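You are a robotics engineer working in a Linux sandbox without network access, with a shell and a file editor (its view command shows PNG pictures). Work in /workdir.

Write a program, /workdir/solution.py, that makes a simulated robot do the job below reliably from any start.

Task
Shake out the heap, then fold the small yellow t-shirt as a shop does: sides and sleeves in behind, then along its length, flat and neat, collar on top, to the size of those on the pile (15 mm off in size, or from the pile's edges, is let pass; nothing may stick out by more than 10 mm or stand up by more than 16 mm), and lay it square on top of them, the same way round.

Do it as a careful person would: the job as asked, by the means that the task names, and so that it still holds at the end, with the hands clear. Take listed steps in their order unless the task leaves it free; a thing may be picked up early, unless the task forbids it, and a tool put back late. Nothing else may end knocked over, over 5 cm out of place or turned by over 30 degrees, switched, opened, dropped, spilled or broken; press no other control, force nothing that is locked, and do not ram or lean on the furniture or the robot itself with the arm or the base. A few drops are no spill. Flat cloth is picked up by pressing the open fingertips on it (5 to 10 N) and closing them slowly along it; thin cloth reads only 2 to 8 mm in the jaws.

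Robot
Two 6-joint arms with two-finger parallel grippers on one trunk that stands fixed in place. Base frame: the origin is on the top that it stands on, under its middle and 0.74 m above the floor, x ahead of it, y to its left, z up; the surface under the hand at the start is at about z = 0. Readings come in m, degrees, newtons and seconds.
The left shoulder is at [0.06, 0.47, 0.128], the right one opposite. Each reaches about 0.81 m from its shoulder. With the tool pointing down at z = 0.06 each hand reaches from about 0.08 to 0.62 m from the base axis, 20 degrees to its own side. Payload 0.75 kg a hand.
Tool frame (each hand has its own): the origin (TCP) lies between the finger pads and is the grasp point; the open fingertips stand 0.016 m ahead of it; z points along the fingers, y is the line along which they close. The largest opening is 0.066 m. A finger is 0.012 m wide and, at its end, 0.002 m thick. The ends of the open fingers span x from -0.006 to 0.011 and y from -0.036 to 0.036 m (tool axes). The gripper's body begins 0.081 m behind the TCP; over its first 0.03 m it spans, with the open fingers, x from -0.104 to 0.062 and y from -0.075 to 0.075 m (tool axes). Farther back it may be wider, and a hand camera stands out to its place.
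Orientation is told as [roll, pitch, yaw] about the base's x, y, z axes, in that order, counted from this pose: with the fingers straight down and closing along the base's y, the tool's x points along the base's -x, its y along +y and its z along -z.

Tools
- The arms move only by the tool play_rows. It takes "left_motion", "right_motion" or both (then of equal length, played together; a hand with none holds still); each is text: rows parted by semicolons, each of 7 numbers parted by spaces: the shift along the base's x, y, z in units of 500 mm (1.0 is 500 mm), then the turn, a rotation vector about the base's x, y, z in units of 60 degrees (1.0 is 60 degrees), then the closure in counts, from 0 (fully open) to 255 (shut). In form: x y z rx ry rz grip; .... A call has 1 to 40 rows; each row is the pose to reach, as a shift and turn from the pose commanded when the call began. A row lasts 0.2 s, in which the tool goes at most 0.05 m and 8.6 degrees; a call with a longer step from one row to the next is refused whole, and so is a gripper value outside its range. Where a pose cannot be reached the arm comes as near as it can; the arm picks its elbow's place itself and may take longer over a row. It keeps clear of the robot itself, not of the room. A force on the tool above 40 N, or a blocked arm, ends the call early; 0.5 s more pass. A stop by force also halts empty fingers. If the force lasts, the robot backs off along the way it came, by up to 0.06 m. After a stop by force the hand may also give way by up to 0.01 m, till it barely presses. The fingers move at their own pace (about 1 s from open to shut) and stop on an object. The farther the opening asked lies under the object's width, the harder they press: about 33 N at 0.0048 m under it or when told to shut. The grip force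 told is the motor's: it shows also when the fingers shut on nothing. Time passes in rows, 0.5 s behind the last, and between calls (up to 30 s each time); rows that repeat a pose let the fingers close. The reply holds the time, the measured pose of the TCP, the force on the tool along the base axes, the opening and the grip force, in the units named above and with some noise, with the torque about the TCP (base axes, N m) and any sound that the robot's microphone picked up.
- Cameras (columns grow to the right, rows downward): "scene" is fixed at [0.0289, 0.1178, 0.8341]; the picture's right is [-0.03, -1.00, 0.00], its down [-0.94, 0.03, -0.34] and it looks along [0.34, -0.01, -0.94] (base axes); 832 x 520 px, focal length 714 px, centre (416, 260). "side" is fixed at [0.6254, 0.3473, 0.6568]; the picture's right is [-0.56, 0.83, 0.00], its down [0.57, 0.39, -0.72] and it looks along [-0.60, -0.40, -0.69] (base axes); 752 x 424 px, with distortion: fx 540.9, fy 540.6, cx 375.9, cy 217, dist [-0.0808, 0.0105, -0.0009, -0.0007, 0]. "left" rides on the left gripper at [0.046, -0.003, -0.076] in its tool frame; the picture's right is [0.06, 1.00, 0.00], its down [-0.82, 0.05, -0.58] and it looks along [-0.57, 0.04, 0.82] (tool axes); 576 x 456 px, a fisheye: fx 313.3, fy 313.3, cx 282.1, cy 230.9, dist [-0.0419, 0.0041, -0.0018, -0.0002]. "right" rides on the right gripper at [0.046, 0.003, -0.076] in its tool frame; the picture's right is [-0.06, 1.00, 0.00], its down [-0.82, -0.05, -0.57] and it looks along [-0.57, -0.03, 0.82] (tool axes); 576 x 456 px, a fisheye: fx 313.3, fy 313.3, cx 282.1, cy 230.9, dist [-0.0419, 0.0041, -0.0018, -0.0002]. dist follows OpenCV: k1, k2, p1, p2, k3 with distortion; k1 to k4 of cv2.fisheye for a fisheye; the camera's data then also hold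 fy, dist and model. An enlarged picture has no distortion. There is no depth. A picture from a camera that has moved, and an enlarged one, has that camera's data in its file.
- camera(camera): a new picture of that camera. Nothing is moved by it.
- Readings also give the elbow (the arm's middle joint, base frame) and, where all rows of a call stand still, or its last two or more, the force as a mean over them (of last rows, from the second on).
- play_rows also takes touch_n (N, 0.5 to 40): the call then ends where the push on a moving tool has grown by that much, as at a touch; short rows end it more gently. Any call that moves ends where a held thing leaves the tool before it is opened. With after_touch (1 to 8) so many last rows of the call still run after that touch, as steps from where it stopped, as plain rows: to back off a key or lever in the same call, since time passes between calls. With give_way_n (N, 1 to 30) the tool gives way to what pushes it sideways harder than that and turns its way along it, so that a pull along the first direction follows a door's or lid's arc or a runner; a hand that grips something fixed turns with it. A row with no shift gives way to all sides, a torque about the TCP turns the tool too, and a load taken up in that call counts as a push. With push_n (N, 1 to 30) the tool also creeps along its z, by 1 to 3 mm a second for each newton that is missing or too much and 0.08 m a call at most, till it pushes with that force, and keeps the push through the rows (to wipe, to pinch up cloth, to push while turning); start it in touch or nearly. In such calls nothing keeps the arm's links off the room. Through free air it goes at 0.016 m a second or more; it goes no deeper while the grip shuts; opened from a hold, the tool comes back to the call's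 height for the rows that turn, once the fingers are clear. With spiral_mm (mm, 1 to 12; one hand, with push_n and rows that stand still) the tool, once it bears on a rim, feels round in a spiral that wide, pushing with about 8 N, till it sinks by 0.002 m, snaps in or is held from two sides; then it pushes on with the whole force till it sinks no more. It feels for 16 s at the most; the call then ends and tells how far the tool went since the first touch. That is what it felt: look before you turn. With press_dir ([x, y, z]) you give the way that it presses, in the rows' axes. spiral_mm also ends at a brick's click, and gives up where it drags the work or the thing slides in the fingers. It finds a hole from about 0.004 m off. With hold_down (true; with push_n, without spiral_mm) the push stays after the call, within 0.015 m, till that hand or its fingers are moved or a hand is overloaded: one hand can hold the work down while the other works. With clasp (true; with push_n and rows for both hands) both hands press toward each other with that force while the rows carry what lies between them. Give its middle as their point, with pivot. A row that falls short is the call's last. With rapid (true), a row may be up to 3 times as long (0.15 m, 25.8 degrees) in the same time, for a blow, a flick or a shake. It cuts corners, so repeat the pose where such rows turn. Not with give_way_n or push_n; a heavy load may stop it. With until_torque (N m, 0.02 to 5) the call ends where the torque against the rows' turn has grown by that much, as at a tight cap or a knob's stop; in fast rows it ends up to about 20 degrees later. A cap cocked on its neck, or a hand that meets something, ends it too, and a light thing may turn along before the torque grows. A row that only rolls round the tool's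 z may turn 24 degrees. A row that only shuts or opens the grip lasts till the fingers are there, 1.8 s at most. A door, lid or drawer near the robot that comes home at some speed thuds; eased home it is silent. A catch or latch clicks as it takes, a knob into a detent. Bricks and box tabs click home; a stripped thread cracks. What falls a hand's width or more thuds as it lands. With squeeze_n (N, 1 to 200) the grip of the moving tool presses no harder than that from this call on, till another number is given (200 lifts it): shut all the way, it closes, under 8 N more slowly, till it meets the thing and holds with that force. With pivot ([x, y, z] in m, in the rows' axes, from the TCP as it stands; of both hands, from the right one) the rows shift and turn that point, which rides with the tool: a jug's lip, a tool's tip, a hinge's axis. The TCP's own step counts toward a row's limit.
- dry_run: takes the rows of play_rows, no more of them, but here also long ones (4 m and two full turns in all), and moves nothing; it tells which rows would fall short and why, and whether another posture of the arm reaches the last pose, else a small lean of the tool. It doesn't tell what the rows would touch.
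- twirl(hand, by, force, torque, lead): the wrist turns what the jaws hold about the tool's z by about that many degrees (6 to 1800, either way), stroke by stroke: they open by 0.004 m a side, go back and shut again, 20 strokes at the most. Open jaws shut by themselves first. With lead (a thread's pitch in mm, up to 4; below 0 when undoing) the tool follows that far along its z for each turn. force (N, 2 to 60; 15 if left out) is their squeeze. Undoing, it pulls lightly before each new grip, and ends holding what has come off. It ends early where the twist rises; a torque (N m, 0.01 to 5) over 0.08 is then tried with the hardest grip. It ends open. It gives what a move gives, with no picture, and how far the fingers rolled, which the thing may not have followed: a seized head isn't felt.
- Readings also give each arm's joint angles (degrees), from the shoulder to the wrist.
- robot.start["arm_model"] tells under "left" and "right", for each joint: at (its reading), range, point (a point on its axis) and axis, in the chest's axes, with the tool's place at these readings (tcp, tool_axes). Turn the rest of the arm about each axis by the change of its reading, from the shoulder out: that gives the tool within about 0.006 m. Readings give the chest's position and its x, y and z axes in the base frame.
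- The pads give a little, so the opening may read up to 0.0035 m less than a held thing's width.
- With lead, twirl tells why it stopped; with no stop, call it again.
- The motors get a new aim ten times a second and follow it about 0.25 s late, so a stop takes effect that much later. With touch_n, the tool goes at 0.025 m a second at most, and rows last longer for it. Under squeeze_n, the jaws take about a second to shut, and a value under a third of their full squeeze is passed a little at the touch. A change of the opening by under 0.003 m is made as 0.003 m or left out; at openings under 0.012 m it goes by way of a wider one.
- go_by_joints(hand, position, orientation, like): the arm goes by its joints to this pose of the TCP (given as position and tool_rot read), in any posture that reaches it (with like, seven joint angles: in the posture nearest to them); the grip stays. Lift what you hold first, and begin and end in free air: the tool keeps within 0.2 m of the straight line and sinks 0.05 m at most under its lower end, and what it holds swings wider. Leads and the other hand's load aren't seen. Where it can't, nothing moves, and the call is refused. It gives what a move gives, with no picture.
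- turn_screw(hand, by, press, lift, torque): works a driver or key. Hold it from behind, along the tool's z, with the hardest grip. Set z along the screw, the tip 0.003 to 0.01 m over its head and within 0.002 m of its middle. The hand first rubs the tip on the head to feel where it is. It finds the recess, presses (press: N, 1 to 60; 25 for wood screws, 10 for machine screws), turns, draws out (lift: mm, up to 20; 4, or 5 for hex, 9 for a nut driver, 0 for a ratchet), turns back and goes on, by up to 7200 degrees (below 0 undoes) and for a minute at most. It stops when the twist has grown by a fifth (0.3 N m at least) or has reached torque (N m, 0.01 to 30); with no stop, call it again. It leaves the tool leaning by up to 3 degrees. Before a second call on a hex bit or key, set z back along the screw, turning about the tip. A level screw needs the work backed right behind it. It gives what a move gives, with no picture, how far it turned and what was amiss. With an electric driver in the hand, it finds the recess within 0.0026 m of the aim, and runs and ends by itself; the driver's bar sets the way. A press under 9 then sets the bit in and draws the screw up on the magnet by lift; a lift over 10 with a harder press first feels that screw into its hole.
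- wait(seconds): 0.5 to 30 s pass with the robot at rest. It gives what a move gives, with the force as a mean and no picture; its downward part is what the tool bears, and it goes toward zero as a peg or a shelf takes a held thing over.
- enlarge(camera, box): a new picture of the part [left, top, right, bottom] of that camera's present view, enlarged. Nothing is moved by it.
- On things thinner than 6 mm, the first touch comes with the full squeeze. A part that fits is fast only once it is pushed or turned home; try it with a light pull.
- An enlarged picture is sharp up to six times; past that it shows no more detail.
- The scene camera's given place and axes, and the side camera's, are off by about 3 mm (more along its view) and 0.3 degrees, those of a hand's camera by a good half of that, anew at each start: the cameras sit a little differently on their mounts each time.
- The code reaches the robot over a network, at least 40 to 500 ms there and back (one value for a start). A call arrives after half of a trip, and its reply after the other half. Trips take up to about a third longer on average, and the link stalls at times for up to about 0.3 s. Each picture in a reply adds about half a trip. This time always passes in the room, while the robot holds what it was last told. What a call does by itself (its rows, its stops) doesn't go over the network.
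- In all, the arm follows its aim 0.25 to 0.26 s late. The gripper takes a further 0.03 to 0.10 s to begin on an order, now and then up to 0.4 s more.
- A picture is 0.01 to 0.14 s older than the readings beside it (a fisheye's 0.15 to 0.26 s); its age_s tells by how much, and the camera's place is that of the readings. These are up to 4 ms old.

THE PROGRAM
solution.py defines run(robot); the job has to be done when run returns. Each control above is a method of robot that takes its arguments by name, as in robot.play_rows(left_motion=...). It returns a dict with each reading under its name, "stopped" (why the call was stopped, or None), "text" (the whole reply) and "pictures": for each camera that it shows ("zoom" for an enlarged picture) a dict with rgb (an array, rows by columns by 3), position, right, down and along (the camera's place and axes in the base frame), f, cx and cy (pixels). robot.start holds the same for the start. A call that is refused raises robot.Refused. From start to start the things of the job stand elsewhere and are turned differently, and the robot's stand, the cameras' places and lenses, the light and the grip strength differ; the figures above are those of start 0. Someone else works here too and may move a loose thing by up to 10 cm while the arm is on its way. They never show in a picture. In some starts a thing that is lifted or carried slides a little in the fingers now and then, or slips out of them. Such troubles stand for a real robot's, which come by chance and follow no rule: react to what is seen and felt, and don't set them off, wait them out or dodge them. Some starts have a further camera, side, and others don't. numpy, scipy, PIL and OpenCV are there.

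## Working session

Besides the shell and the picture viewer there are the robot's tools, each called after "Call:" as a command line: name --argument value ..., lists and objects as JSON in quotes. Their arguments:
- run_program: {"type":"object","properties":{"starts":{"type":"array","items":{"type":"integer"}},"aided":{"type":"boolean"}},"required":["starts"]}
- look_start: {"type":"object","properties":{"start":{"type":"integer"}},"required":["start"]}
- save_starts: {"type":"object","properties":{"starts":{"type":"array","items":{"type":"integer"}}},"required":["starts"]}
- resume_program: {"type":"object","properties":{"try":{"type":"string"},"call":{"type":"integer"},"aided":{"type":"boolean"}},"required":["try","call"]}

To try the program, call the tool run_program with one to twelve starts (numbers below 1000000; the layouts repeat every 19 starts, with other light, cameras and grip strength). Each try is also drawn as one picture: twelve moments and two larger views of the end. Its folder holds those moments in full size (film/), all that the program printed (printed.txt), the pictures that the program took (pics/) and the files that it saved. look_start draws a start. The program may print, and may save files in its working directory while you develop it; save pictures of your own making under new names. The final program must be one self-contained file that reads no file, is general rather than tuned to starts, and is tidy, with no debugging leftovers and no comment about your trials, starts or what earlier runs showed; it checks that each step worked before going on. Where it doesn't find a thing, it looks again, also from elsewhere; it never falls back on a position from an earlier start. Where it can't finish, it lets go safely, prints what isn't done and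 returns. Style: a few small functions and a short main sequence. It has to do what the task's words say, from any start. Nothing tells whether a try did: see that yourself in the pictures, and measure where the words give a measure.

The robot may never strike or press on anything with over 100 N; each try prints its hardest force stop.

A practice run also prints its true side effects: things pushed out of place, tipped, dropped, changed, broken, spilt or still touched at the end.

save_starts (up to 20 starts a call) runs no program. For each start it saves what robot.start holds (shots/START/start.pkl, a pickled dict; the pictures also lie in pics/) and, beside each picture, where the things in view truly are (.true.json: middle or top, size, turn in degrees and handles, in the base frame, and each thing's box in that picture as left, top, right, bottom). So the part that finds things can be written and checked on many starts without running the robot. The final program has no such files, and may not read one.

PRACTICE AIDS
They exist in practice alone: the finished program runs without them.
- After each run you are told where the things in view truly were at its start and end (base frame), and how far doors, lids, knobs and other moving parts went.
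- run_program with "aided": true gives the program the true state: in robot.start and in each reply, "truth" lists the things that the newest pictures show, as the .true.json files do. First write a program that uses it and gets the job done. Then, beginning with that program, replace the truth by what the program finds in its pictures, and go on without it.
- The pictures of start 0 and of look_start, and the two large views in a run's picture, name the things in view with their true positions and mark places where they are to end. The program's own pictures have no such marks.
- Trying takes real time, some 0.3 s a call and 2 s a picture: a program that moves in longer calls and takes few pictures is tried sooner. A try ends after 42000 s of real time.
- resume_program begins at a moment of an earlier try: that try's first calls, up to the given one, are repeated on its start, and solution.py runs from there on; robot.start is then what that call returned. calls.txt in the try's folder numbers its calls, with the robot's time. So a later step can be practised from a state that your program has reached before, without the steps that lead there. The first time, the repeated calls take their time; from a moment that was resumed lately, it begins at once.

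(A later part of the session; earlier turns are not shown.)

View /workdir/dev/m0.png

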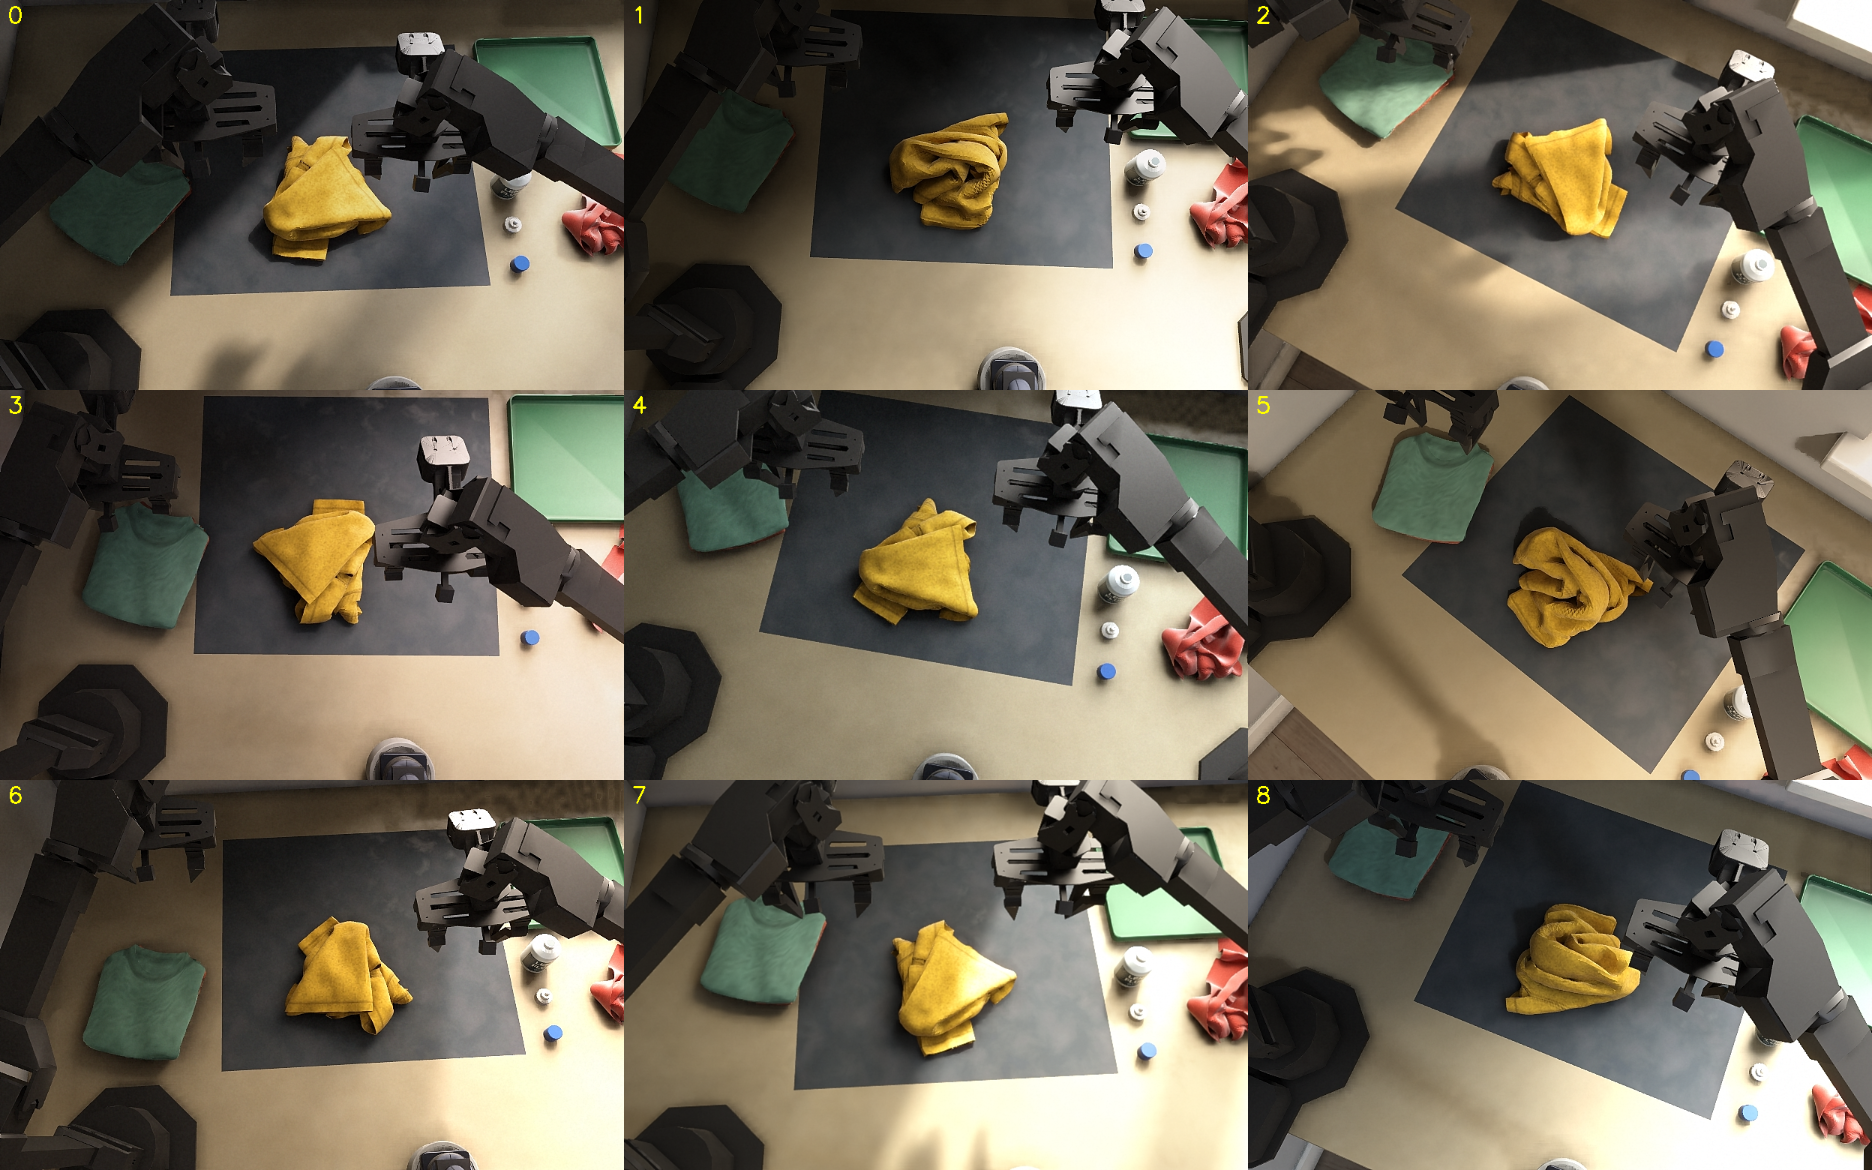

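View /workdir/dev/m1.png

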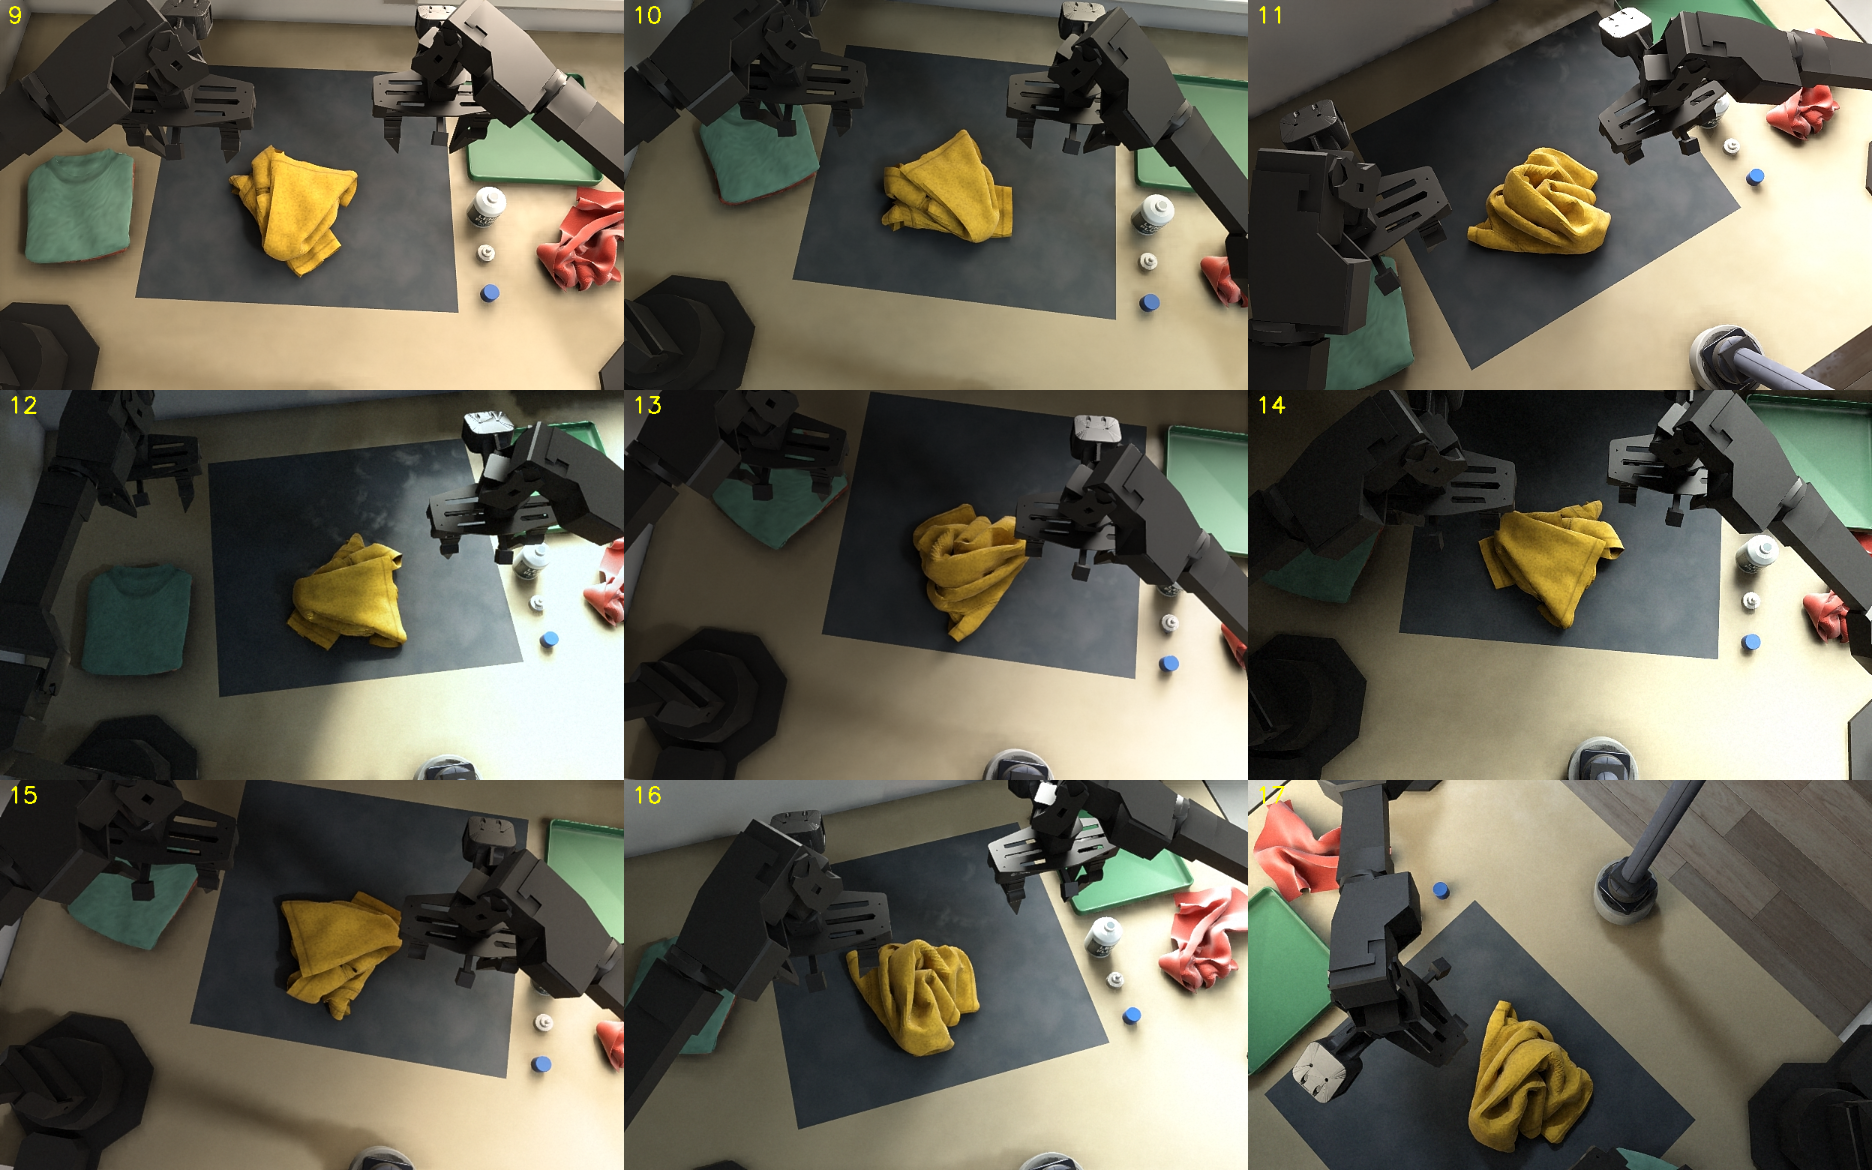

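```bash
cd /workdir; python3 -c "
import json
for i in range(19):
    seen={}
    for c in ['scene','side','left','right']:
        for t in json.load(open(f'shots/{i}/pics/000_{c}.true.json'))['things']:
            seen.setdefault(t['name'],t)
    print('---',i)
    for n,t in seen.items():
        if 'small' in n: print(n,t['centre'],t['top_z'],t['lies_open'],t['own_corners'],t['neck'])
        else: print('   ',n,t['centre'],t.get('size'),t.get('yaw'),t.get('foot_top_z'))
"
```

```text
--- 0
small yellow t-shirt [0.334, 0.095, 0.023] 0.059 0.24 [[0.269, 0.032, 0.002], [0.36, 0.019, 0.014], [0.426, 0.051, 0.01], [0.25, 0.163, 0.001]] [0.441, 0.124, 0.013]
    lens fluid bottle [0.345, -0.217, 0.037] [0.048, 0.048, 0.074] -90.0 [0.0, 0.074]
    white dropper nozzle [0.275, -0.217, 0.014] [0.027, 0.027, 0.028] 90.0 [0.0, 0.028]
    blue dropper cap [0.21, -0.217, 0.01] [0.024, 0.024, 0.02] 90.0 [0.0, 0.02]
    folded green t-shirt [0.339, 0.412, 0.03] [0.18, 0.199, 0.02] -125.0 [0.02, 0.041]
    folded orange t-shirt [0.34, 0.416, 0.01] [0.18, 0.199, 0.02] -128.0 [-0.002, 0.022]
    green tray [0.515, -0.31, 0.011] [0.222, 0.222, 0.022] -90.0 [0.0, 0.022]
    red cloth [0.301, -0.399, 0.017] None None None
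--- 1
small yellow t-shirt [0.339, 0.095, 0.025] 0.077 0.25 [[0.325, 0.123, 0.001], [0.249, 0.149, 0.002], [0.296, 0.164, 0.005], [0.379, 0.049, 0.008]] [0.332, 0.203, 0.002]
    lens fluid bottle [0.345, -0.217, 0.037] [0.048, 0.048, 0.074] -90.0 [0.0, 0.074]
    white dropper nozzle [0.275, -0.217, 0.014] [0.027, 0.027, 0.028] 90.0 [0.0, 0.028]
    blue dropper cap [0.21, -0.217, 0.01] [0.024, 0.024, 0.02] 90.0 [0.0, 0.02]
    folded green t-shirt [0.355, 0.475, 0.03] [0.18, 0.199, 0.02] -114.0 [0.02, 0.041]
    folded orange t-shirt [0.358, 0.477, 0.01] [0.18, 0.199, 0.02] -116.0 [-0.002, 0.022]
    green tray [0.515, -0.31, 0.011] [0.222, 0.222, 0.022] -90.0 [0.0, 0.022]
    red cloth [0.301, -0.399, 0.017] None None None
--- 2
small yellow t-shirt [0.345, 0.106, 0.023] 0.059 0.24 [[0.421, 0.055, 0.002], [0.414, 0.147, 0.014], [0.37, 0.206, 0.01], [0.296, 0.01, 0.001]] [0.294, 0.205, 0.013]
    folded green t-shirt [0.373, 0.451, 0.03] [0.18, 0.199, 0.02] -103.0 [0.02, 0.041]
    lens fluid bottle [0.345, -0.217, 0.037] [0.048, 0.048, 0.074] -90.0 [0.0, 0.074]
    folded orange t-shirt [0.377, 0.454, 0.01] [0.18, 0.199, 0.02] -105.0 [-0.002, 0.022]
    white dropper nozzle [0.275, -0.217, 0.014] [0.027, 0.027, 0.028] 90.0 [0.0, 0.028]
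    blue dropper cap [0.21, -0.217, 0.01] [0.024, 0.024, 0.02] 90.0 [0.0, 0.02]
    green tray [0.515, -0.31, 0.011] [0.222, 0.222, 0.022] -90.0 [0.0, 0.022]
    red cloth [0.301, -0.399, 0.017] None None None
--- 3
small yellow t-shirt [0.335, 0.115, 0.023] 0.059 0.24 [[0.392, 0.186, 0.002], [0.3, 0.188, 0.015], [0.238, 0.148, 0.01], [0.426, 0.058, 0.001]] [0.231, 0.073, 0.013]
    folded green t-shirt [0.324, 0.409, 0.03] [0.18, 0.199, 0.02] -105.0 [0.02, 0.041]
    folded orange t-shirt [0.328, 0.412, 0.01] [0.18, 0.199, 0.02] -108.0 [-0.002, 0.022]
    lens fluid bottle [0.345, -0.217, 0.037] [0.048, 0.048, 0.074] -90.0 [0.0, 0.074]
    white dropper nozzle [0.275, -0.217, 0.014] [0.027, 0.027, 0.028] 90.0 [0.0, 0.028]
    blue dropper cap [0.21, -0.217, 0.01] [0.024, 0.024, 0.02] 90.0 [0.0, 0.02]
    green tray [0.515, -0.31, 0.011] [0.222, 0.222, 0.022] -90.0 [0.0, 0.022]
--- 4
small yellow t-shirt [0.331, 0.096, 0.023] 0.059 0.24 [[0.251, 0.052, 0.002], [0.336, 0.016, 0.015], [0.409, 0.028, 0.01], [0.268, 0.183, 0.001]] [0.443, 0.095, 0.013]
    lens fluid bottle [0.345, -0.217, 0.037] [0.048, 0.048, 0.074] -90.0 [0.0, 0.074]
    white dropper nozzle [0.275, -0.217, 0.014] [0.027, 0.027, 0.028] 90.0 [0.0, 0.028]
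    folded green t-shirt [0.398, 0.424, 0.03] [0.18, 0.199, 0.02] -64.0 [0.02, 0.041]
    blue dropper cap [0.21, -0.217, 0.01] [0.024, 0.024, 0.02] 90.0 [0.0, 0.02]
    folded orange t-shirt [0.399, 0.433, 0.01] [0.18, 0.199, 0.02] -67.0 [-0.002, 0.022]
    green tray [0.515, -0.31, 0.011] [0.222, 0.222, 0.022] -90.0 [0.0, 0.022]
    red cloth [0.301, -0.399, 0.017] None None None
--- 5
small yellow t-shirt [0.337, 0.094, 0.025] 0.077 0.25 [[0.328, 0.125, 0.001], [0.258, 0.164, 0.002], [0.307, 0.17, 0.005], [0.368, 0.042, 0.008]] [0.35, 0.202, 0.002]
    lens fluid bottle [0.345, -0.217, 0.037] [0.048, 0.048, 0.074] -90.0 [0.0, 0.074]
    white dropper nozzle [0.275, -0.217, 0.014] [0.027, 0.027, 0.028] 90.0 [0.0, 0.028]
    folded green t-shirt [0.328, 0.386, 0.03] [0.18, 0.199, 0.02] -65.0 [0.02, 0.041]
    blue dropper cap [0.21, -0.217, 0.01] [0.024, 0.024, 0.02] 90.0 [0.0, 0.02]
    folded orange t-shirt [0.33, 0.396, 0.01] [0.18, 0.199, 0.02] -68.0 [-0.002, 0.022]
    green tray [0.515, -0.31, 0.011] [0.222, 0.222, 0.022] -90.0 [0.0, 0.022]
    red cloth [0.301, -0.399, 0.017] None None None
--- 6
small yellow t-shirt [0.329, 0.113, 0.023] 0.059 0.24 [[0.326, 0.204, 0.002], [0.255, 0.145, 0.014], [0.233, 0.075, 0.01], [0.435, 0.129, 0.001]] [0.277, 0.014, 0.013]
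    lens fluid bottle [0.345, -0.217, 0.037] [0.048, 0.048, 0.074] -90.0 [0.0, 0.074]
    white dropper nozzle [0.275, -0.217, 0.014] [0.027, 0.027, 0.028] 90.0 [0.0, 0.028]
    folded green t-shirt [0.3, 0.453, 0.03] [0.18, 0.199, 0.02] -102.0 [0.02, 0.041]
    blue dropper cap [0.21, -0.217, 0.01] [0.024, 0.024, 0.02] 90.0 [0.0, 0.02]
    folded orange t-shirt [0.305, 0.457, 0.01] [0.18, 0.199, 0.02] -105.0 [-0.002, 0.022]
    green tray [0.515, -0.31, 0.011] [0.222, 0.222, 0.022] -90.0 [0.0, 0.022]
    red cloth [0.301, -0.399, 0.017] None None None
--- 7
small yellow t-shirt [0.338, 0.096, 0.023] 0.059 0.24 [[0.302, 0.011, 0.002], [0.391, 0.035, 0.015], [0.441, 0.09, 0.01], [0.234, 0.125, 0.001]] [0.426, 0.164, 0.013]
    lens fluid bottle [0.345, -0.217, 0.037] [0.048, 0.048, 0.074] -90.0 [0.0, 0.074]
    folded green t-shirt [0.416, 0.385, 0.03] [0.18, 0.199, 0.02] -104.0 [0.02, 0.041]
    white dropper nozzle [0.275, -0.217, 0.014] [0.027, 0.027, 0.028] 90.0 [0.0, 0.028]
    folded orange t-shirt [0.42, 0.389, 0.01] [0.18, 0.199, 0.02] -106.0 [-0.002, 0.022]
    blue dropper cap [0.21, -0.217, 0.01] [0.024, 0.024, 0.02] 90.0 [0.0, 0.02]
    green tray [0.515, -0.31, 0.011] [0.222, 0.222, 0.022] -90.0 [0.0, 0.022]
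    red cloth [0.301, -0.399, 0.017] None None None
--- 8
small yellow t-shirt [0.33, 0.115, 0.025] 0.077 0.25 [[0.347, 0.089, 0.001], [0.426, 0.074, 0.002], [0.382, 0.052, 0.005], [0.283, 0.154, 0.008]] [0.352, 0.009, 0.002]
    lens fluid bottle [0.345, -0.217, 0.037] [0.048, 0.048, 0.074] -90.0 [0.0, 0.074]
    white dropper nozzle [0.275, -0.217, 0.014] [0.027, 0.027, 0.028] 90.0 [0.0, 0.028]
    blue dropper cap [0.21, -0.217, 0.01] [0.024, 0.024, 0.02] 90.0 [0.0, 0.02]
    folded green t-shirt [0.417, 0.479, 0.03] [0.18, 0.199, 0.02] -89.0 [0.02, 0.041]
    folded orange t-shirt [0.423, 0.485, 0.01] [0.18, 0.199, 0.02] -92.0 [-0.002, 0.022]
--- 9
small yellow t-shirt [0.341, 0.098, 0.023] 0.059 0.24 [[0.347, 0.007, 0.002], [0.416, 0.067, 0.014], [0.436, 0.138, 0.01], [0.236, 0.079, 0.001]] [0.391, 0.198, 0.013]
    lens fluid bottle [0.345, -0.217, 0.037] [0.048, 0.048, 0.074] -90.0 [0.0, 0.074]
    white dropper nozzle [0.275, -0.217, 0.014] [0.027, 0.027, 0.028] 90.0 [0.0, 0.028]
    blue dropper cap [0.21, -0.217, 0.01] [0.024, 0.024, 0.02] 90.0 [0.0, 0.02]
    folded green t-shirt [0.323, 0.438, 0.03] [0.18, 0.199, 0.02] -79.0 [0.02, 0.041]
    green tray [0.515, -0.31, 0.011] [0.222, 0.222, 0.022] -90.0 [0.0, 0.022]
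    folded orange t-shirt [0.327, 0.448, 0.01] [0.18, 0.199, 0.02] -81.0 [-0.002, 0.022]
    red cloth [0.301, -0.399, 0.017] None None None
--- 10
small yellow t-shirt [0.345, 0.106, 0.023] 0.059 0.24 [[0.421, 0.056, 0.002], [0.414, 0.148, 0.015], [0.369, 0.206, 0.01], [0.296, 0.01, 0.001]] [0.294, 0.205, 0.013]
    lens fluid bottle [0.345, -0.217, 0.037] [0.048, 0.048, 0.074] -90.0 [0.0, 0.074]
    white dropper nozzle [0.275, -0.217, 0.014] [0.027, 0.027, 0.028] 90.0 [0.0, 0.028]
    folded green t-shirt [0.396, 0.43, 0.03] [0.18, 0.199, 0.02] -60.0 [0.02, 0.041]
    folded orange t-shirt [0.397, 0.437, 0.01] [0.18, 0.199, 0.02] -62.0 [-0.002, 0.022]
    blue dropper cap [0.21, -0.217, 0.01] [0.024, 0.024, 0.02] 90.0 [0.0, 0.02]
    green tray [0.515, -0.31, 0.011] [0.222, 0.222, 0.022] -90.0 [0.0, 0.022]
    red cloth [0.301, -0.399, 0.017] None None None
--- 11
small yellow t-shirt [0.342, 0.114, 0.025] 0.077 0.25 [[0.325, 0.087, 0.001], [0.343, 0.009, 0.002], [0.305, 0.041, 0.005], [0.359, 0.172, 0.008]] [0.253, 0.052, 0.002]
    lens fluid bottle [0.345, -0.217, 0.037] [0.048, 0.048, 0.074] -90.0 [0.0, 0.074]
    white dropper nozzle [0.275, -0.217, 0.014] [0.027, 0.027, 0.028] 90.0 [0.0, 0.028]
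    blue dropper cap [0.21, -0.217, 0.01] [0.024, 0.024, 0.02] 90.0 [0.0, 0.02]
    folded green t-shirt [0.332, 0.452, 0.03] [0.18, 0.199, 0.02] -101.0 [0.02, 0.041]
    folded orange t-shirt [0.336, 0.455, 0.01] [0.18, 0.199, 0.02] -104.0 [-0.002, 0.022]
    green tray [0.515, -0.31, 0.011] [0.222, 0.222, 0.022] -90.0 [0.0, 0.022]
    red cloth [0.301, -0.399, 0.017] None None None
--- 12
small yellow t-shirt [0.329, 0.098, 0.023] 0.059 0.24 [[0.239, 0.079, 0.002], [0.31, 0.019, 0.014], [0.383, 0.01, 0.01], [0.294, 0.199, 0.001]] [0.435, 0.064, 0.013]
    folded green t-shirt [0.322, 0.454, 0.03] [0.18, 0.199, 0.02] -95.0 [0.02, 0.041]
    folded orange t-shirt [0.327, 0.458, 0.01] [0.18, 0.199, 0.02] -97.0 [-0.002, 0.022]
    lens fluid bottle [0.345, -0.217, 0.037] [0.048, 0.048, 0.074] -90.0 [0.0, 0.074]
    white dropper nozzle [0.275, -0.217, 0.014] [0.027, 0.027, 0.028] 90.0 [0.0, 0.028]
    blue dropper cap [0.21, -0.217, 0.01] [0.024, 0.024, 0.02] 90.0 [0.0, 0.02]
    red cloth [0.301, -0.399, 0.017] None None None
    green tray [0.515, -0.31, 0.011] [0.222, 0.222, 0.022] -90.0 [0.0, 0.022]
--- 13
small yellow t-shirt [0.325, 0.111, 0.025] 0.077 0.25 [[0.354, 0.097, 0.001], [0.43, 0.124, 0.002], [0.402, 0.083, 0.005], [0.266, 0.122, 0.008]] [0.397, 0.03, 0.002]
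    folded green t-shirt [0.416, 0.441, 0.03] [0.18, 0.199, 0.02] -122.0 [0.02, 0.041]
    lens fluid bottle [0.345, -0.217, 0.037] [0.048, 0.048, 0.074] -90.0 [0.0, 0.074]
    white dropper nozzle [0.275, -0.217, 0.014] [0.027, 0.027, 0.028] 90.0 [0.0, 0.028]
    folded orange t-shirt [0.417, 0.446, 0.01] [0.18, 0.199, 0.02] -124.0 [-0.002, 0.022]
    blue dropper cap [0.21, -0.217, 0.01] [0.024, 0.024, 0.02] 90.0 [0.0, 0.02]
    green tray [0.515, -0.31, 0.011] [0.222, 0.222, 0.022] -90.0 [0.0, 0.022]
    red cloth [0.301, -0.399, 0.017] None None None
--- 14
small yellow t-shirt [0.326, 0.101, 0.023] 0.059 0.24 [[0.237, 0.119, 0.002], [0.278, 0.036, 0.014], [0.341, -0.001, 0.01], [0.335, 0.208, 0.001]] [0.411, 0.028, 0.013]
    lens fluid bottle [0.345, -0.217, 0.037] [0.048, 0.048, 0.074] -90.0 [0.0, 0.074]
    white dropper nozzle [0.275, -0.217, 0.014] [0.027, 0.027, 0.028] 90.0 [0.0, 0.028]
    blue dropper cap [0.21, -0.217, 0.01] [0.024, 0.024, 0.02] 90.0 [0.0, 0.02]
    folded green t-shirt [0.318, 0.465, 0.03] [0.18, 0.199, 0.02] -102.0 [0.02, 0.041]
    folded orange t-shirt [0.322, 0.469, 0.01] [0.18, 0.199, 0.02] -105.0 [-0.002, 0.022]
    green tray [0.515, -0.31, 0.011] [0.222, 0.222, 0.022] -90.0 [0.0, 0.022]
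    red cloth [0.301, -0.399, 0.017] None None None
--- 15
small yellow t-shirt [0.338, 0.114, 0.023] 0.059 0.24 [[0.414, 0.165, 0.002], [0.327, 0.194, 0.014], [0.255, 0.176, 0.01], [0.407, 0.032, 0.001]] [0.227, 0.106, 0.013]
    lens fluid bottle [0.345, -0.217, 0.037] [0.048, 0.048, 0.074] -90.0 [0.0, 0.074]
    white dropper nozzle [0.275, -0.217, 0.014] [0.027, 0.027, 0.028] 90.0 [0.0, 0.028]
    blue dropper cap [0.21, -0.217, 0.01] [0.024, 0.024, 0.02] 90.0 [0.0, 0.02]
    folded green t-shirt [0.385, 0.462, 0.03] [0.18, 0.199, 0.02] -105.0 [0.02, 0.041]
    folded orange t-shirt [0.389, 0.466, 0.01] [0.18, 0.199, 0.02] -107.0 [-0.002, 0.022]
    green tray [0.515, -0.31, 0.011] [0.222, 0.222, 0.022] -90.0 [0.0, 0.022]
    red cloth [0.301, -0.399, 0.017] None None None
--- 16
small yellow t-shirt [0.346, 0.108, 0.025] 0.077 0.25 [[0.316, 0.096, 0.001], [0.286, 0.022, 0.002], [0.274, 0.07, 0.005], [0.394, 0.146, 0.008]] [0.237, 0.109, 0.002]
    lens fluid bottle [0.345, -0.217, 0.037] [0.048, 0.048, 0.074] -90.0 [0.0, 0.074]
    white dropper nozzle [0.275, -0.217, 0.014] [0.027, 0.027, 0.028] 90.0 [0.0, 0.028]
    blue dropper cap [0.21, -0.217, 0.01] [0.024, 0.024, 0.02] 90.0 [0.0, 0.02]
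    green tray [0.515, -0.31, 0.011] [0.222, 0.222, 0.022] -90.0 [0.0, 0.022]
    red cloth [0.301, -0.399, 0.017] None None None
    folded green t-shirt [0.434, 0.466, 0.03] [0.18, 0.199, 0.02] -114.0 [0.02, 0.041]
    folded orange t-shirt [0.437, 0.467, 0.01] [0.18, 0.199, 0.02] -117.0 [-0.002, 0.022]
--- 17
small yellow t-shirt [0.326, 0.099, 0.025] 0.077 0.25 [[0.35, 0.119, 0.001], [0.359, 0.198, 0.002], [0.384, 0.156, 0.005], [0.29, 0.05, 0.008]] [0.43, 0.129, 0.002]
    lens fluid bottle [0.345, -0.217, 0.037] [0.048, 0.048, 0.074] -90.0 [0.0, 0.074]
    folded green t-shirt [0.347, 0.374, 0.03] [0.18, 0.199, 0.02] -67.0 [0.02, 0.041]
    white dropper nozzle [0.275, -0.217, 0.014] [0.027, 0.027, 0.028] 90.0 [0.0, 0.028]
    folded orange t-shirt [0.349, 0.385, 0.01] [0.18, 0.199, 0.02] -70.0 [-0.002, 0.022]
    blue dropper cap [0.21, -0.217, 0.01] [0.024, 0.024, 0.02] 90.0 [0.0, 0.02]
    green tray [0.515, -0.31, 0.011] [0.222, 0.222, 0.022] -90.0 [0.0, 0.022]
    red cloth [0.301, -0.399, 0.017] None None None
--- 18
small yellow t-shirt [0.342, 0.097, 0.025] 0.077 0.25 [[0.32, 0.119, 0.001], [0.24, 0.121, 0.002], [0.28, 0.15, 0.005], [0.394, 0.065, 0.008]] [0.303, 0.197, 0.002]
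    folded green t-shirt [0.339, 0.39, 0.03] [0.18, 0.199, 0.02] -105.0 [0.02, 0.041]
    folded orange t-shirt [0.343, 0.393, 0.01] [0.18, 0.199, 0.02] -107.0 [-0.002, 0.022]
    lens fluid bottle [0.345, -0.217, 0.037] [0.048, 0.048, 0.074] -90.0 [0.0, 0.074]
    white dropper nozzle [0.275, -0.217, 0.014] [0.027, 0.027, 0.028] 90.0 [0.0, 0.028]
    blue dropper cap [0.21, -0.217, 0.01] [0.024, 0.024, 0.02] 90.0 [0.0, 0.02]
    red cloth [0.301, -0.399, 0.017] None None None
    green tray [0.515, -0.31, 0.011] [0.222, 0.222, 0.022] -90.0 [0.0, 0.022]
```

Call:
look_start --start 6

```text
time_s: 0.0
left_position: [0.3654, 0.3567, 0.3056]
left_tool_rot: [0.4, 0.8, 0.1]
left_ft_force: [0.6, 0.1, -0.3]
left_wrist_torque: [-0.01, -0.02, -0.03]
left_grip_width: 0.0661
left_finger_force: 0.1
left_joint angles: [20.4, -4.0, 0.0, 79.7, 0.0, 105.2, 20.4]
left_elbow: [0.0958, 0.457, 0.4308]
right_position: [0.2878, -0.0209, 0.2256]
right_tool_rot: [-0.9, 0.5, 0.2]
right_ft_force: [0.5, 1.6, 0.4]
right_wrist_torque: [-0.02, 0.02, -0.02]
right_grip_width: 0.0661
right_finger_force: 0.0
right_joint angles: [63.1, 34.5, 0.0, 39.3, 0.1, 107.3, 62.8]
right_elbow: [0.1589, -0.2749, 0.3421]
chest position: [0.0002, 0.0001, 0.1281]
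chest axes: [[1.0, 0.0004, 0.0], [-0.0004, 1.0, 0.0], [0.0, 0.0, 1.0]]
pictures: runs/002_start6/pics/000_scene.png, runs/002_start6/pics/000_right.png, runs/002_start6/pics/000_left.png, runs/002_start6/pics/000_side.png
```

```bash
cd /workdir; cat > solution.py <<'EOF'
import numpy as np, time, os, sys
from scipy.spatial.transform import Rotation as Rot

def show(tag, r):
    print('==', tag, round(time.time()-T0,1)); print(r['text']); print([k for k in r], list(r.get('pictures', {})))

def rows(*rs):
    return '; '.join(' '.join(f'{v:.4f}' for v in [r[0]*2, r[1]*2, r[2]*2, 0, 0, 0]) + f' {int(r[3])}' for r in rs)

def run(robot):
    global T0
    T0 = time.time()
    print(os.getcwd(), os.cpu_count(), sys.version, [m for m in dir(robot) if not m.startswith('_')])
    show('park r', robot.go_by_joints(hand='right', position=[0.25, -0.3, 0.25], orientation=[0, 0, 0]))
    show('park l', robot.go_by_joints(hand='left', position=[0.08, 0.25, 0.25], orientation=[0, 0, -60]))
    r = robot.camera(camera='scene'); show('cam', r)
    r = robot.enlarge(camera='scene', box=[340, 160, 600, 360]); show('zoom', r)
    print({k: (v if k != 'rgb' else v.shape) for k, v in r['pictures']['zoom'].items()})
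    r = robot.enlarge(camera='scene', box=[90, 200, 300, 390]); show('zoom', r)
    print({k: (v if k != 'rgb' else v.shape) for k, v in r['pictures']['zoom'].items()})
    show('over', robot.go_by_joints(hand='left', position=[0.30, 0.13, 0.12], orientation=[0, 0, 0]))
    show('down', robot.play_rows(left_motion=rows(*[(0, 0, -0.01*i, 0) for i in range(1, 13)]), touch_n=6))
    show('shut', robot.play_rows(left_motion=rows(*[(0, 0, 0, 255*i/8) for i in range(1, 9)])))
    show('lift', robot.play_rows(left_motion=rows(*[(0, 0, 0.03*i, 255) for i in range(1, 13)])))
    show('cam', robot.camera(camera='side'))
    r = robot.camera(camera='scene'); show('cam', r); print(r.get('truth'))
    show('wait', robot.wait(seconds=5))
EOF
```

```text
(no output)
```

Call:
run_program --starts '[6]' --aided true

```text
start 6: the program ran to its end; ended at 38 s after 12 calls; force stops 0; side effects: prop tee is still touched; picture: runs/003_start6/film.png
truly, at the start (base frame, m): small yellow t-shirt middle [0.329, 0.113, 0.023], its own corners (two of the hem, then the upper outer ends) [[0.326, 0.204, 0.002], [0.255, 0.145, 0.014], [0.233, 0.075, 0.01], [0.435, 0.129, 0.001]], the middle of its top edge [0.277, 0.014, 0.013], 24% lying open; lens fluid bottle middle [0.345, -0.217, 0.037], turned -90.0 degrees; white dropper nozzle middle [0.275, -0.217, 0.014], turned 90.0 degrees; folded green t-shirt middle [0.3, 0.453, 0.03], turned -102.0 degrees; blue dropper cap middle [0.21, -0.217, 0.01], turned 90.0 degrees; folded orange t-shirt middle [0.305, 0.457, 0.01], turned -105.0 degrees; green tray middle [0.515, -0.31, 0.011], turned -90.0 degrees; red cloth middle [0.301, -0.399, 0.017], its own corners [[0.217, -0.335, 0.01], [0.269, -0.381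, 0.001], [0.283, -0.527, 0.001], [0.404, -0.385, 0.001]], 29% lying open
truly, at the end (base frame, m): small yellow t-shirt middle [0.323, 0.122, 0.216], its own corners (two of the hem, then the upper outer ends) [[0.281, 0.125, 0.25], [0.26, 0.112, 0.323], [0.282, 0.127, 0.091], [0.27, 0.136, 0.11]], the middle of its top edge [0.363, 0.125, 0.062], 11% lying open; lens fluid bottle middle [0.345, -0.217, 0.037], turned -90.0 degrees; white dropper nozzle middle [0.275, -0.217, 0.014], turned 90.0 degrees; blue dropper cap middle [0.21, -0.217, 0.01], turned 90.0 degrees; red cloth middle [0.301, -0.399, 0.017], its own corners [[0.217, -0.335, 0.01], [0.269, -0.381, 0.001], [0.283, -0.527, 0.001], [0.404, -0.385, 0.001]], 29% lying open; green tray middle [0.515, -0.31, 0.011], turned -90.0 degrees; nylon glide ring middle [0.12, -0.645, 0.006], turned 90.0 degrees
ruth', 'pictures'] ['scene']
[{'name': 'small yellow t-shirt', 'centre': [0.325, 0.126, 0.217], 'corners': [[0.252, 0.142, 0.264], [0.343, 0.076, 0.261], [0.41, 0.106, 0.063], [0.299, 0.204, 0.114]], 'top_z': 0.363, 'own_corners': [[0.281, 0.125, 0.25], [0.26, 0.112, 0.323], [0.284, 0.132, 0.091], [0.271, 0.138, 0.11]], 'lies_open': 0.11, 'neck': [0.371, 0.137, 0.064]}, {'name': 'lens fluid bottle', 'centre': [0.345, -0.217, 0.037], 'size': [0.048, 0.048, 0.074], 'yaw': -90.0, 'tilt': 0, 'foot_top_z': [0.0, 0.074]}, {'name': 'white dropper nozzle', 'centre': [0.275, -0.217, 0.014], 'size': [0.027, 0.027, 0.028], 'yaw': 90.0, 'tilt': 0, 'foot_top_z': [0.0, 0.028]}, {'name': 'blue dropper cap', 'centre': [0.21, -0.217, 0.01], 'size': [0.024, 0.024, 0.02], 'yaw': 90.0, 'tilt': 0, 'foot_top_z': [0.0, 0.02]}, {'name': 'red cloth', 'centre': [0.301, -0.399, 0.017], 'corners': [[0.217, -0.335, 0.01], [0.283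, -0.527, 0.001], [0.393, -0.484, 0.006], [0.282, -0.297, 0.008]], 'top_z': 0.052, 'own_corners': [[0.217, -0.335, 0.01], [0.269, -0.381, 0.001], [0.283, -0.527, 0.001], [0.404, -0.385, 0.001]], 'lies_open': 0.29}, {'name': 'green tray', 'centre': [0.515, -0.31, 0.011], 'size': [0.222, 0.222, 0.022], 'yaw': -90.0, 'tilt': 0, 'foot_top_z': [0.0, 0.022]}]
== wait 331.8
time_s: 38.2
left_position: [0.3022, 0.1267, 0.3534]
left_tool_rot: [0.1, -0.1, 0.0]
left_ft_force: [-6.3, 10.1, -10.9]
left_mean force: [-6.8, 9.81, -10.6]
left_wrist_torque: [-0.19, -0.1, -0.07]
left_grip_width: 0.0088
left_finger_force: 14.4
left_joint angles: [54.9, 24.2, 0.0, 29.9, -0.1, 126.0, 54.7]
left_elbow: [0.1621, 0.3249, 0.3771]
right_position: [0.2501, -0.2982, 0.2458]
right_tool_rot: [-0.6, 0.9, 0.3]
right_ft_force: [-1.3, -1.3, -2.9]
right_mean force: [-1.57, -1.45, -1.56]
right_wrist_torque: [0.07, -0.02, -0.02]
right_grip_width: 0.0661
right_finger_force: 0.1
right_joint angles: [42.0, -18.7, 0.0, 106.0, 0.1, 93.8, 41.7]
right_elbow: [0.0302, -0.4969, 0.431]
chest position: [0.0002, 0.0001, 0.1281]
chest axes: [[1.0, 0.0, 0.0], [0.0, 1.0, 0.0], [0.0, 0.0, 1.0]]
['stopped', 'text', 'time_s', 'left_position', 'left_tool_rot', 'left_ft_force', 'left_mean force', 'left_wrist_torque', 'left_grip_width', 'left_finger_force', 'left_joint angles', 'left_elbow', 'right_position', 'right_tool_rot', 'right_ft_force', 'right_mean force', 'right_wrist_torque', 'right_grip_width', 'right_finger_force', 'right_joint angles', 'right_elbow', 'chest position', 'chest axes', 'truth', 'pictures'] []
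```

```bash
cd /workdir; ls -R runs/003_start6; cat runs/003_start6/calls.txt; grep -v -E "^(chest|\['stopped|\[\{|right_(elbow|finger|wrist|grip|ft)|left_(elbow|wrist))" runs/003_start6/printed.txt | cut -c1-400
```

```text
runs/003_start6:
calls.txt
film
film.png
pics
printed.txt
solution.py

runs/003_start6/film:
00_0s.png
01_5s.png
02_5s.png
03_12s.png
04_12s.png
05_29s.png
06_29s.png
07_32s.png
08_32s.png
09_38s.png
10_38s.png
11_38s.png

runs/003_start6/pics:
000_left.json
000_left.png
000_right.json
000_right.png
000_scene.json
000_scene.png
000_side.json
000_side.png
003_scene.json
003_scene.png
004_zoom.json
004_zoom.png
005_zoom.json
005_zoom.png
012_side.json
012_side.png
013_scene.json
013_scene.png
1 2.1 s go_by_joints
2 4.3 s go_by_joints
3 4.6 s camera
4 4.9 s enlarge
5 5.2 s enlarge
6 6.9 s go_by_joints
7 11.6 s play_rows
8 29.1 s play_rows
9 32.0 s play_rows
10 32.2 s camera
11 32.4 s camera
12 38.2 s wait
/workdir/runs/003_start6 2 3.13.15 (main, Aug  5 2026, 12:25:43) [GCC 15.3.0] ['Refused', 'start']
== park r 1.3
time_s: 2.1
left_position: [0.3655, 0.356, 0.3057]
left_tool_rot: [0.2, 0.9, 0.0]
left_ft_force: [1.3, -1.6, 0.5]
left_grip_width: 0.0661
left_finger_force: 0.0
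left_joint angles: [20.4, -4.0, 0.0, 79.7, 0.1, 105.2, 20.4]
right_position: [0.2503, -0.2977, 0.2461]
right_tool_rot: [-0.6, 0.8, 0.3]
right_joint angles: [42.0, -18.6, 0.0, 105.9, 0.1, 93.8, 41.7]
== park l 2.6
time_s: 4.3
left_position: [0.0813, 0.2486, 0.2474]
left_tool_rot: [0.5, 1.1, -59.8]
left_ft_force: [1.8, -5.4, 4.1]
left_grip_width: 0.0661
left_finger_force: 0.0
left_joint angles: [84.5, -25.0, 0.0, 110.8, 0.0, 95.4, 24.6]
right_position: [0.25, -0.2982, 0.2459]
right_tool_rot: [-0.6, 0.9, 0.3]
right_joint angles: [42.0, -18.7, 0.0, 106.0, 0.1, 93.8, 41.7]
== cam 3.4
taken
== zoom 4.1
2.60 times; it has an f, cx and cy of its own
{'position': array([-0.0015,  0.1905,  0.8684]), 'right': array([-0.0538, -0.9986,  0.    ]), 'down': array([-0.9283,  0.05  , -0.3685]), 'along': array([ 0.368 , -0.0198, -0.9296]), 'f': 1857.3, 'cx': 275.6, 'cy': 260.0, 'age_s': 0.057, 'rgb': (520, 832, 3)}
== zoom 4.7
2.74 times; it has an f, cx and cy of its own
{'position': array([-0.0015,  0.1905,  0.8684]), 'right': array([-0.0538, -0.9986,  0.    ]), 'down': array([-0.9283,  0.05  , -0.3685]), 'along': array([ 0.368 , -0.0198, -0.9296]), 'f': 1955.0, 'cx': 1020.8, 'cy': 164.2, 'age_s': 0.07, 'rgb': (520, 832, 3)}
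== over 5.7
time_s: 6.9
left_position: [0.2967, 0.1347, 0.1142]
left_tool_rot: [1.2, 0.8, -0.3]
left_ft_force: [-5.0, 6.5, -1.0]
left_grip_width: 0.0661
left_finger_force: 0.0
left_joint angles: [54.8, 13.9, 0.0, 93.8, 0.0, 73.8, 54.5]
right_position: [0.2501, -0.2982, 0.2459]
right_tool_rot: [-0.6, 0.9, 0.3]
right_joint angles: [42.0, -18.7, 0.0, 106.0, 0.1, 93.8, 41.7]
== down 31.6
time_s: 11.6
left_position: [0.299, 0.1308, 0.0306]
left_tool_rot: [0.3, 0.1, -0.1]
left_ft_force: [-0.3, 0.9, 1.2]
left_grip_width: 0.0661
left_finger_force: 0.0
left_joint angles: [54.8, 20.5, 0.0, 101.2, 0.0, 58.6, 54.7]
right_position: [0.2501, -0.2982, 0.2458]
right_tool_rot: [-0.6, 0.9, 0.3]
right_joint angles: [42.0, -18.7, 0.0, 106.0, 0.1, 93.8, 41.7]
left joints allow a turn about the tool's z of: [230.0, -120.0]
stopped in row 10 (left hand): the force on the tool changed by as much as was asked; the commanded pose now lies on the row's line, as far along as the tool got
== shut 256.4
time_s: 29.1
left_position: [0.2989, 0.1313, 0.0307]
left_tool_rot: [0.5, 0.1, -0.1]
left_ft_force: [1.8, -1.8, 1.2]
left_mean force: [1.38, -2.06, 0.73]
left_grip_width: 0.0088
left_finger_force: 14.7
left_joint angles: [54.9, 20.5, 0.0, 101.2, -0.1, 58.8, 54.8]
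right_position: [0.2501, -0.2982, 0.2458]
right_tool_rot: [-0.6, 0.9, 0.3]
right_mean force: [-1.57, -1.49, -1.63]
right_joint angles: [42.0, -18.7, 0.0, 106.0, 0.1, 93.8, 41.7]
left joints allow a turn about the tool's z of: [230.0, -120.0]
== lift 283.9
time_s: 32.0
left_position: [0.3022, 0.1267, 0.3531]
left_tool_rot: [0.1, -0.1, 0.0]
left_ft_force: [-6.1, 8.9, -10.5]
left_grip_width: 0.0088
left_finger_force: 14.6
left_joint angles: [54.9, 24.1, 0.0, 30.1, -0.1, 125.9, 54.7]
left hand out of reach, approached as far as the arm can: row 11 (row 11: joint 5 at its end (1 is at the shoulder); short by 0.012 m and 0.0 degrees)
right_position: [0.2501, -0.2982, 0.2458]
right_tool_rot: [-0.6, 0.9, 0.3]
right_joint angles: [42.0, -18.7, 0.0, 106.0, 0.1, 93.8, 41.7]
left joints allow a turn about the tool's z of: [230.0, -120.0]
== cam 285.9
taken
== cam 288.6
taken
== wait 331.8
time_s: 38.2
left_position: [0.3022, 0.1267, 0.3534]
left_tool_rot: [0.1, -0.1, 0.0]
left_ft_force: [-6.3, 10.1, -10.9]
left_mean force: [-6.8, 9.81, -10.6]
left_grip_width: 0.0088
left_finger_force: 14.4
left_joint angles: [54.9, 24.2, 0.0, 29.9, -0.1, 126.0, 54.7]
right_position: [0.2501, -0.2982, 0.2458]
right_tool_rot: [-0.6, 0.9, 0.3]
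right_mean force: [-1.57, -1.45, -1.56]
right_joint angles: [42.0, -18.7, 0.0, 106.0, 0.1, 93.8, 41.7]
```

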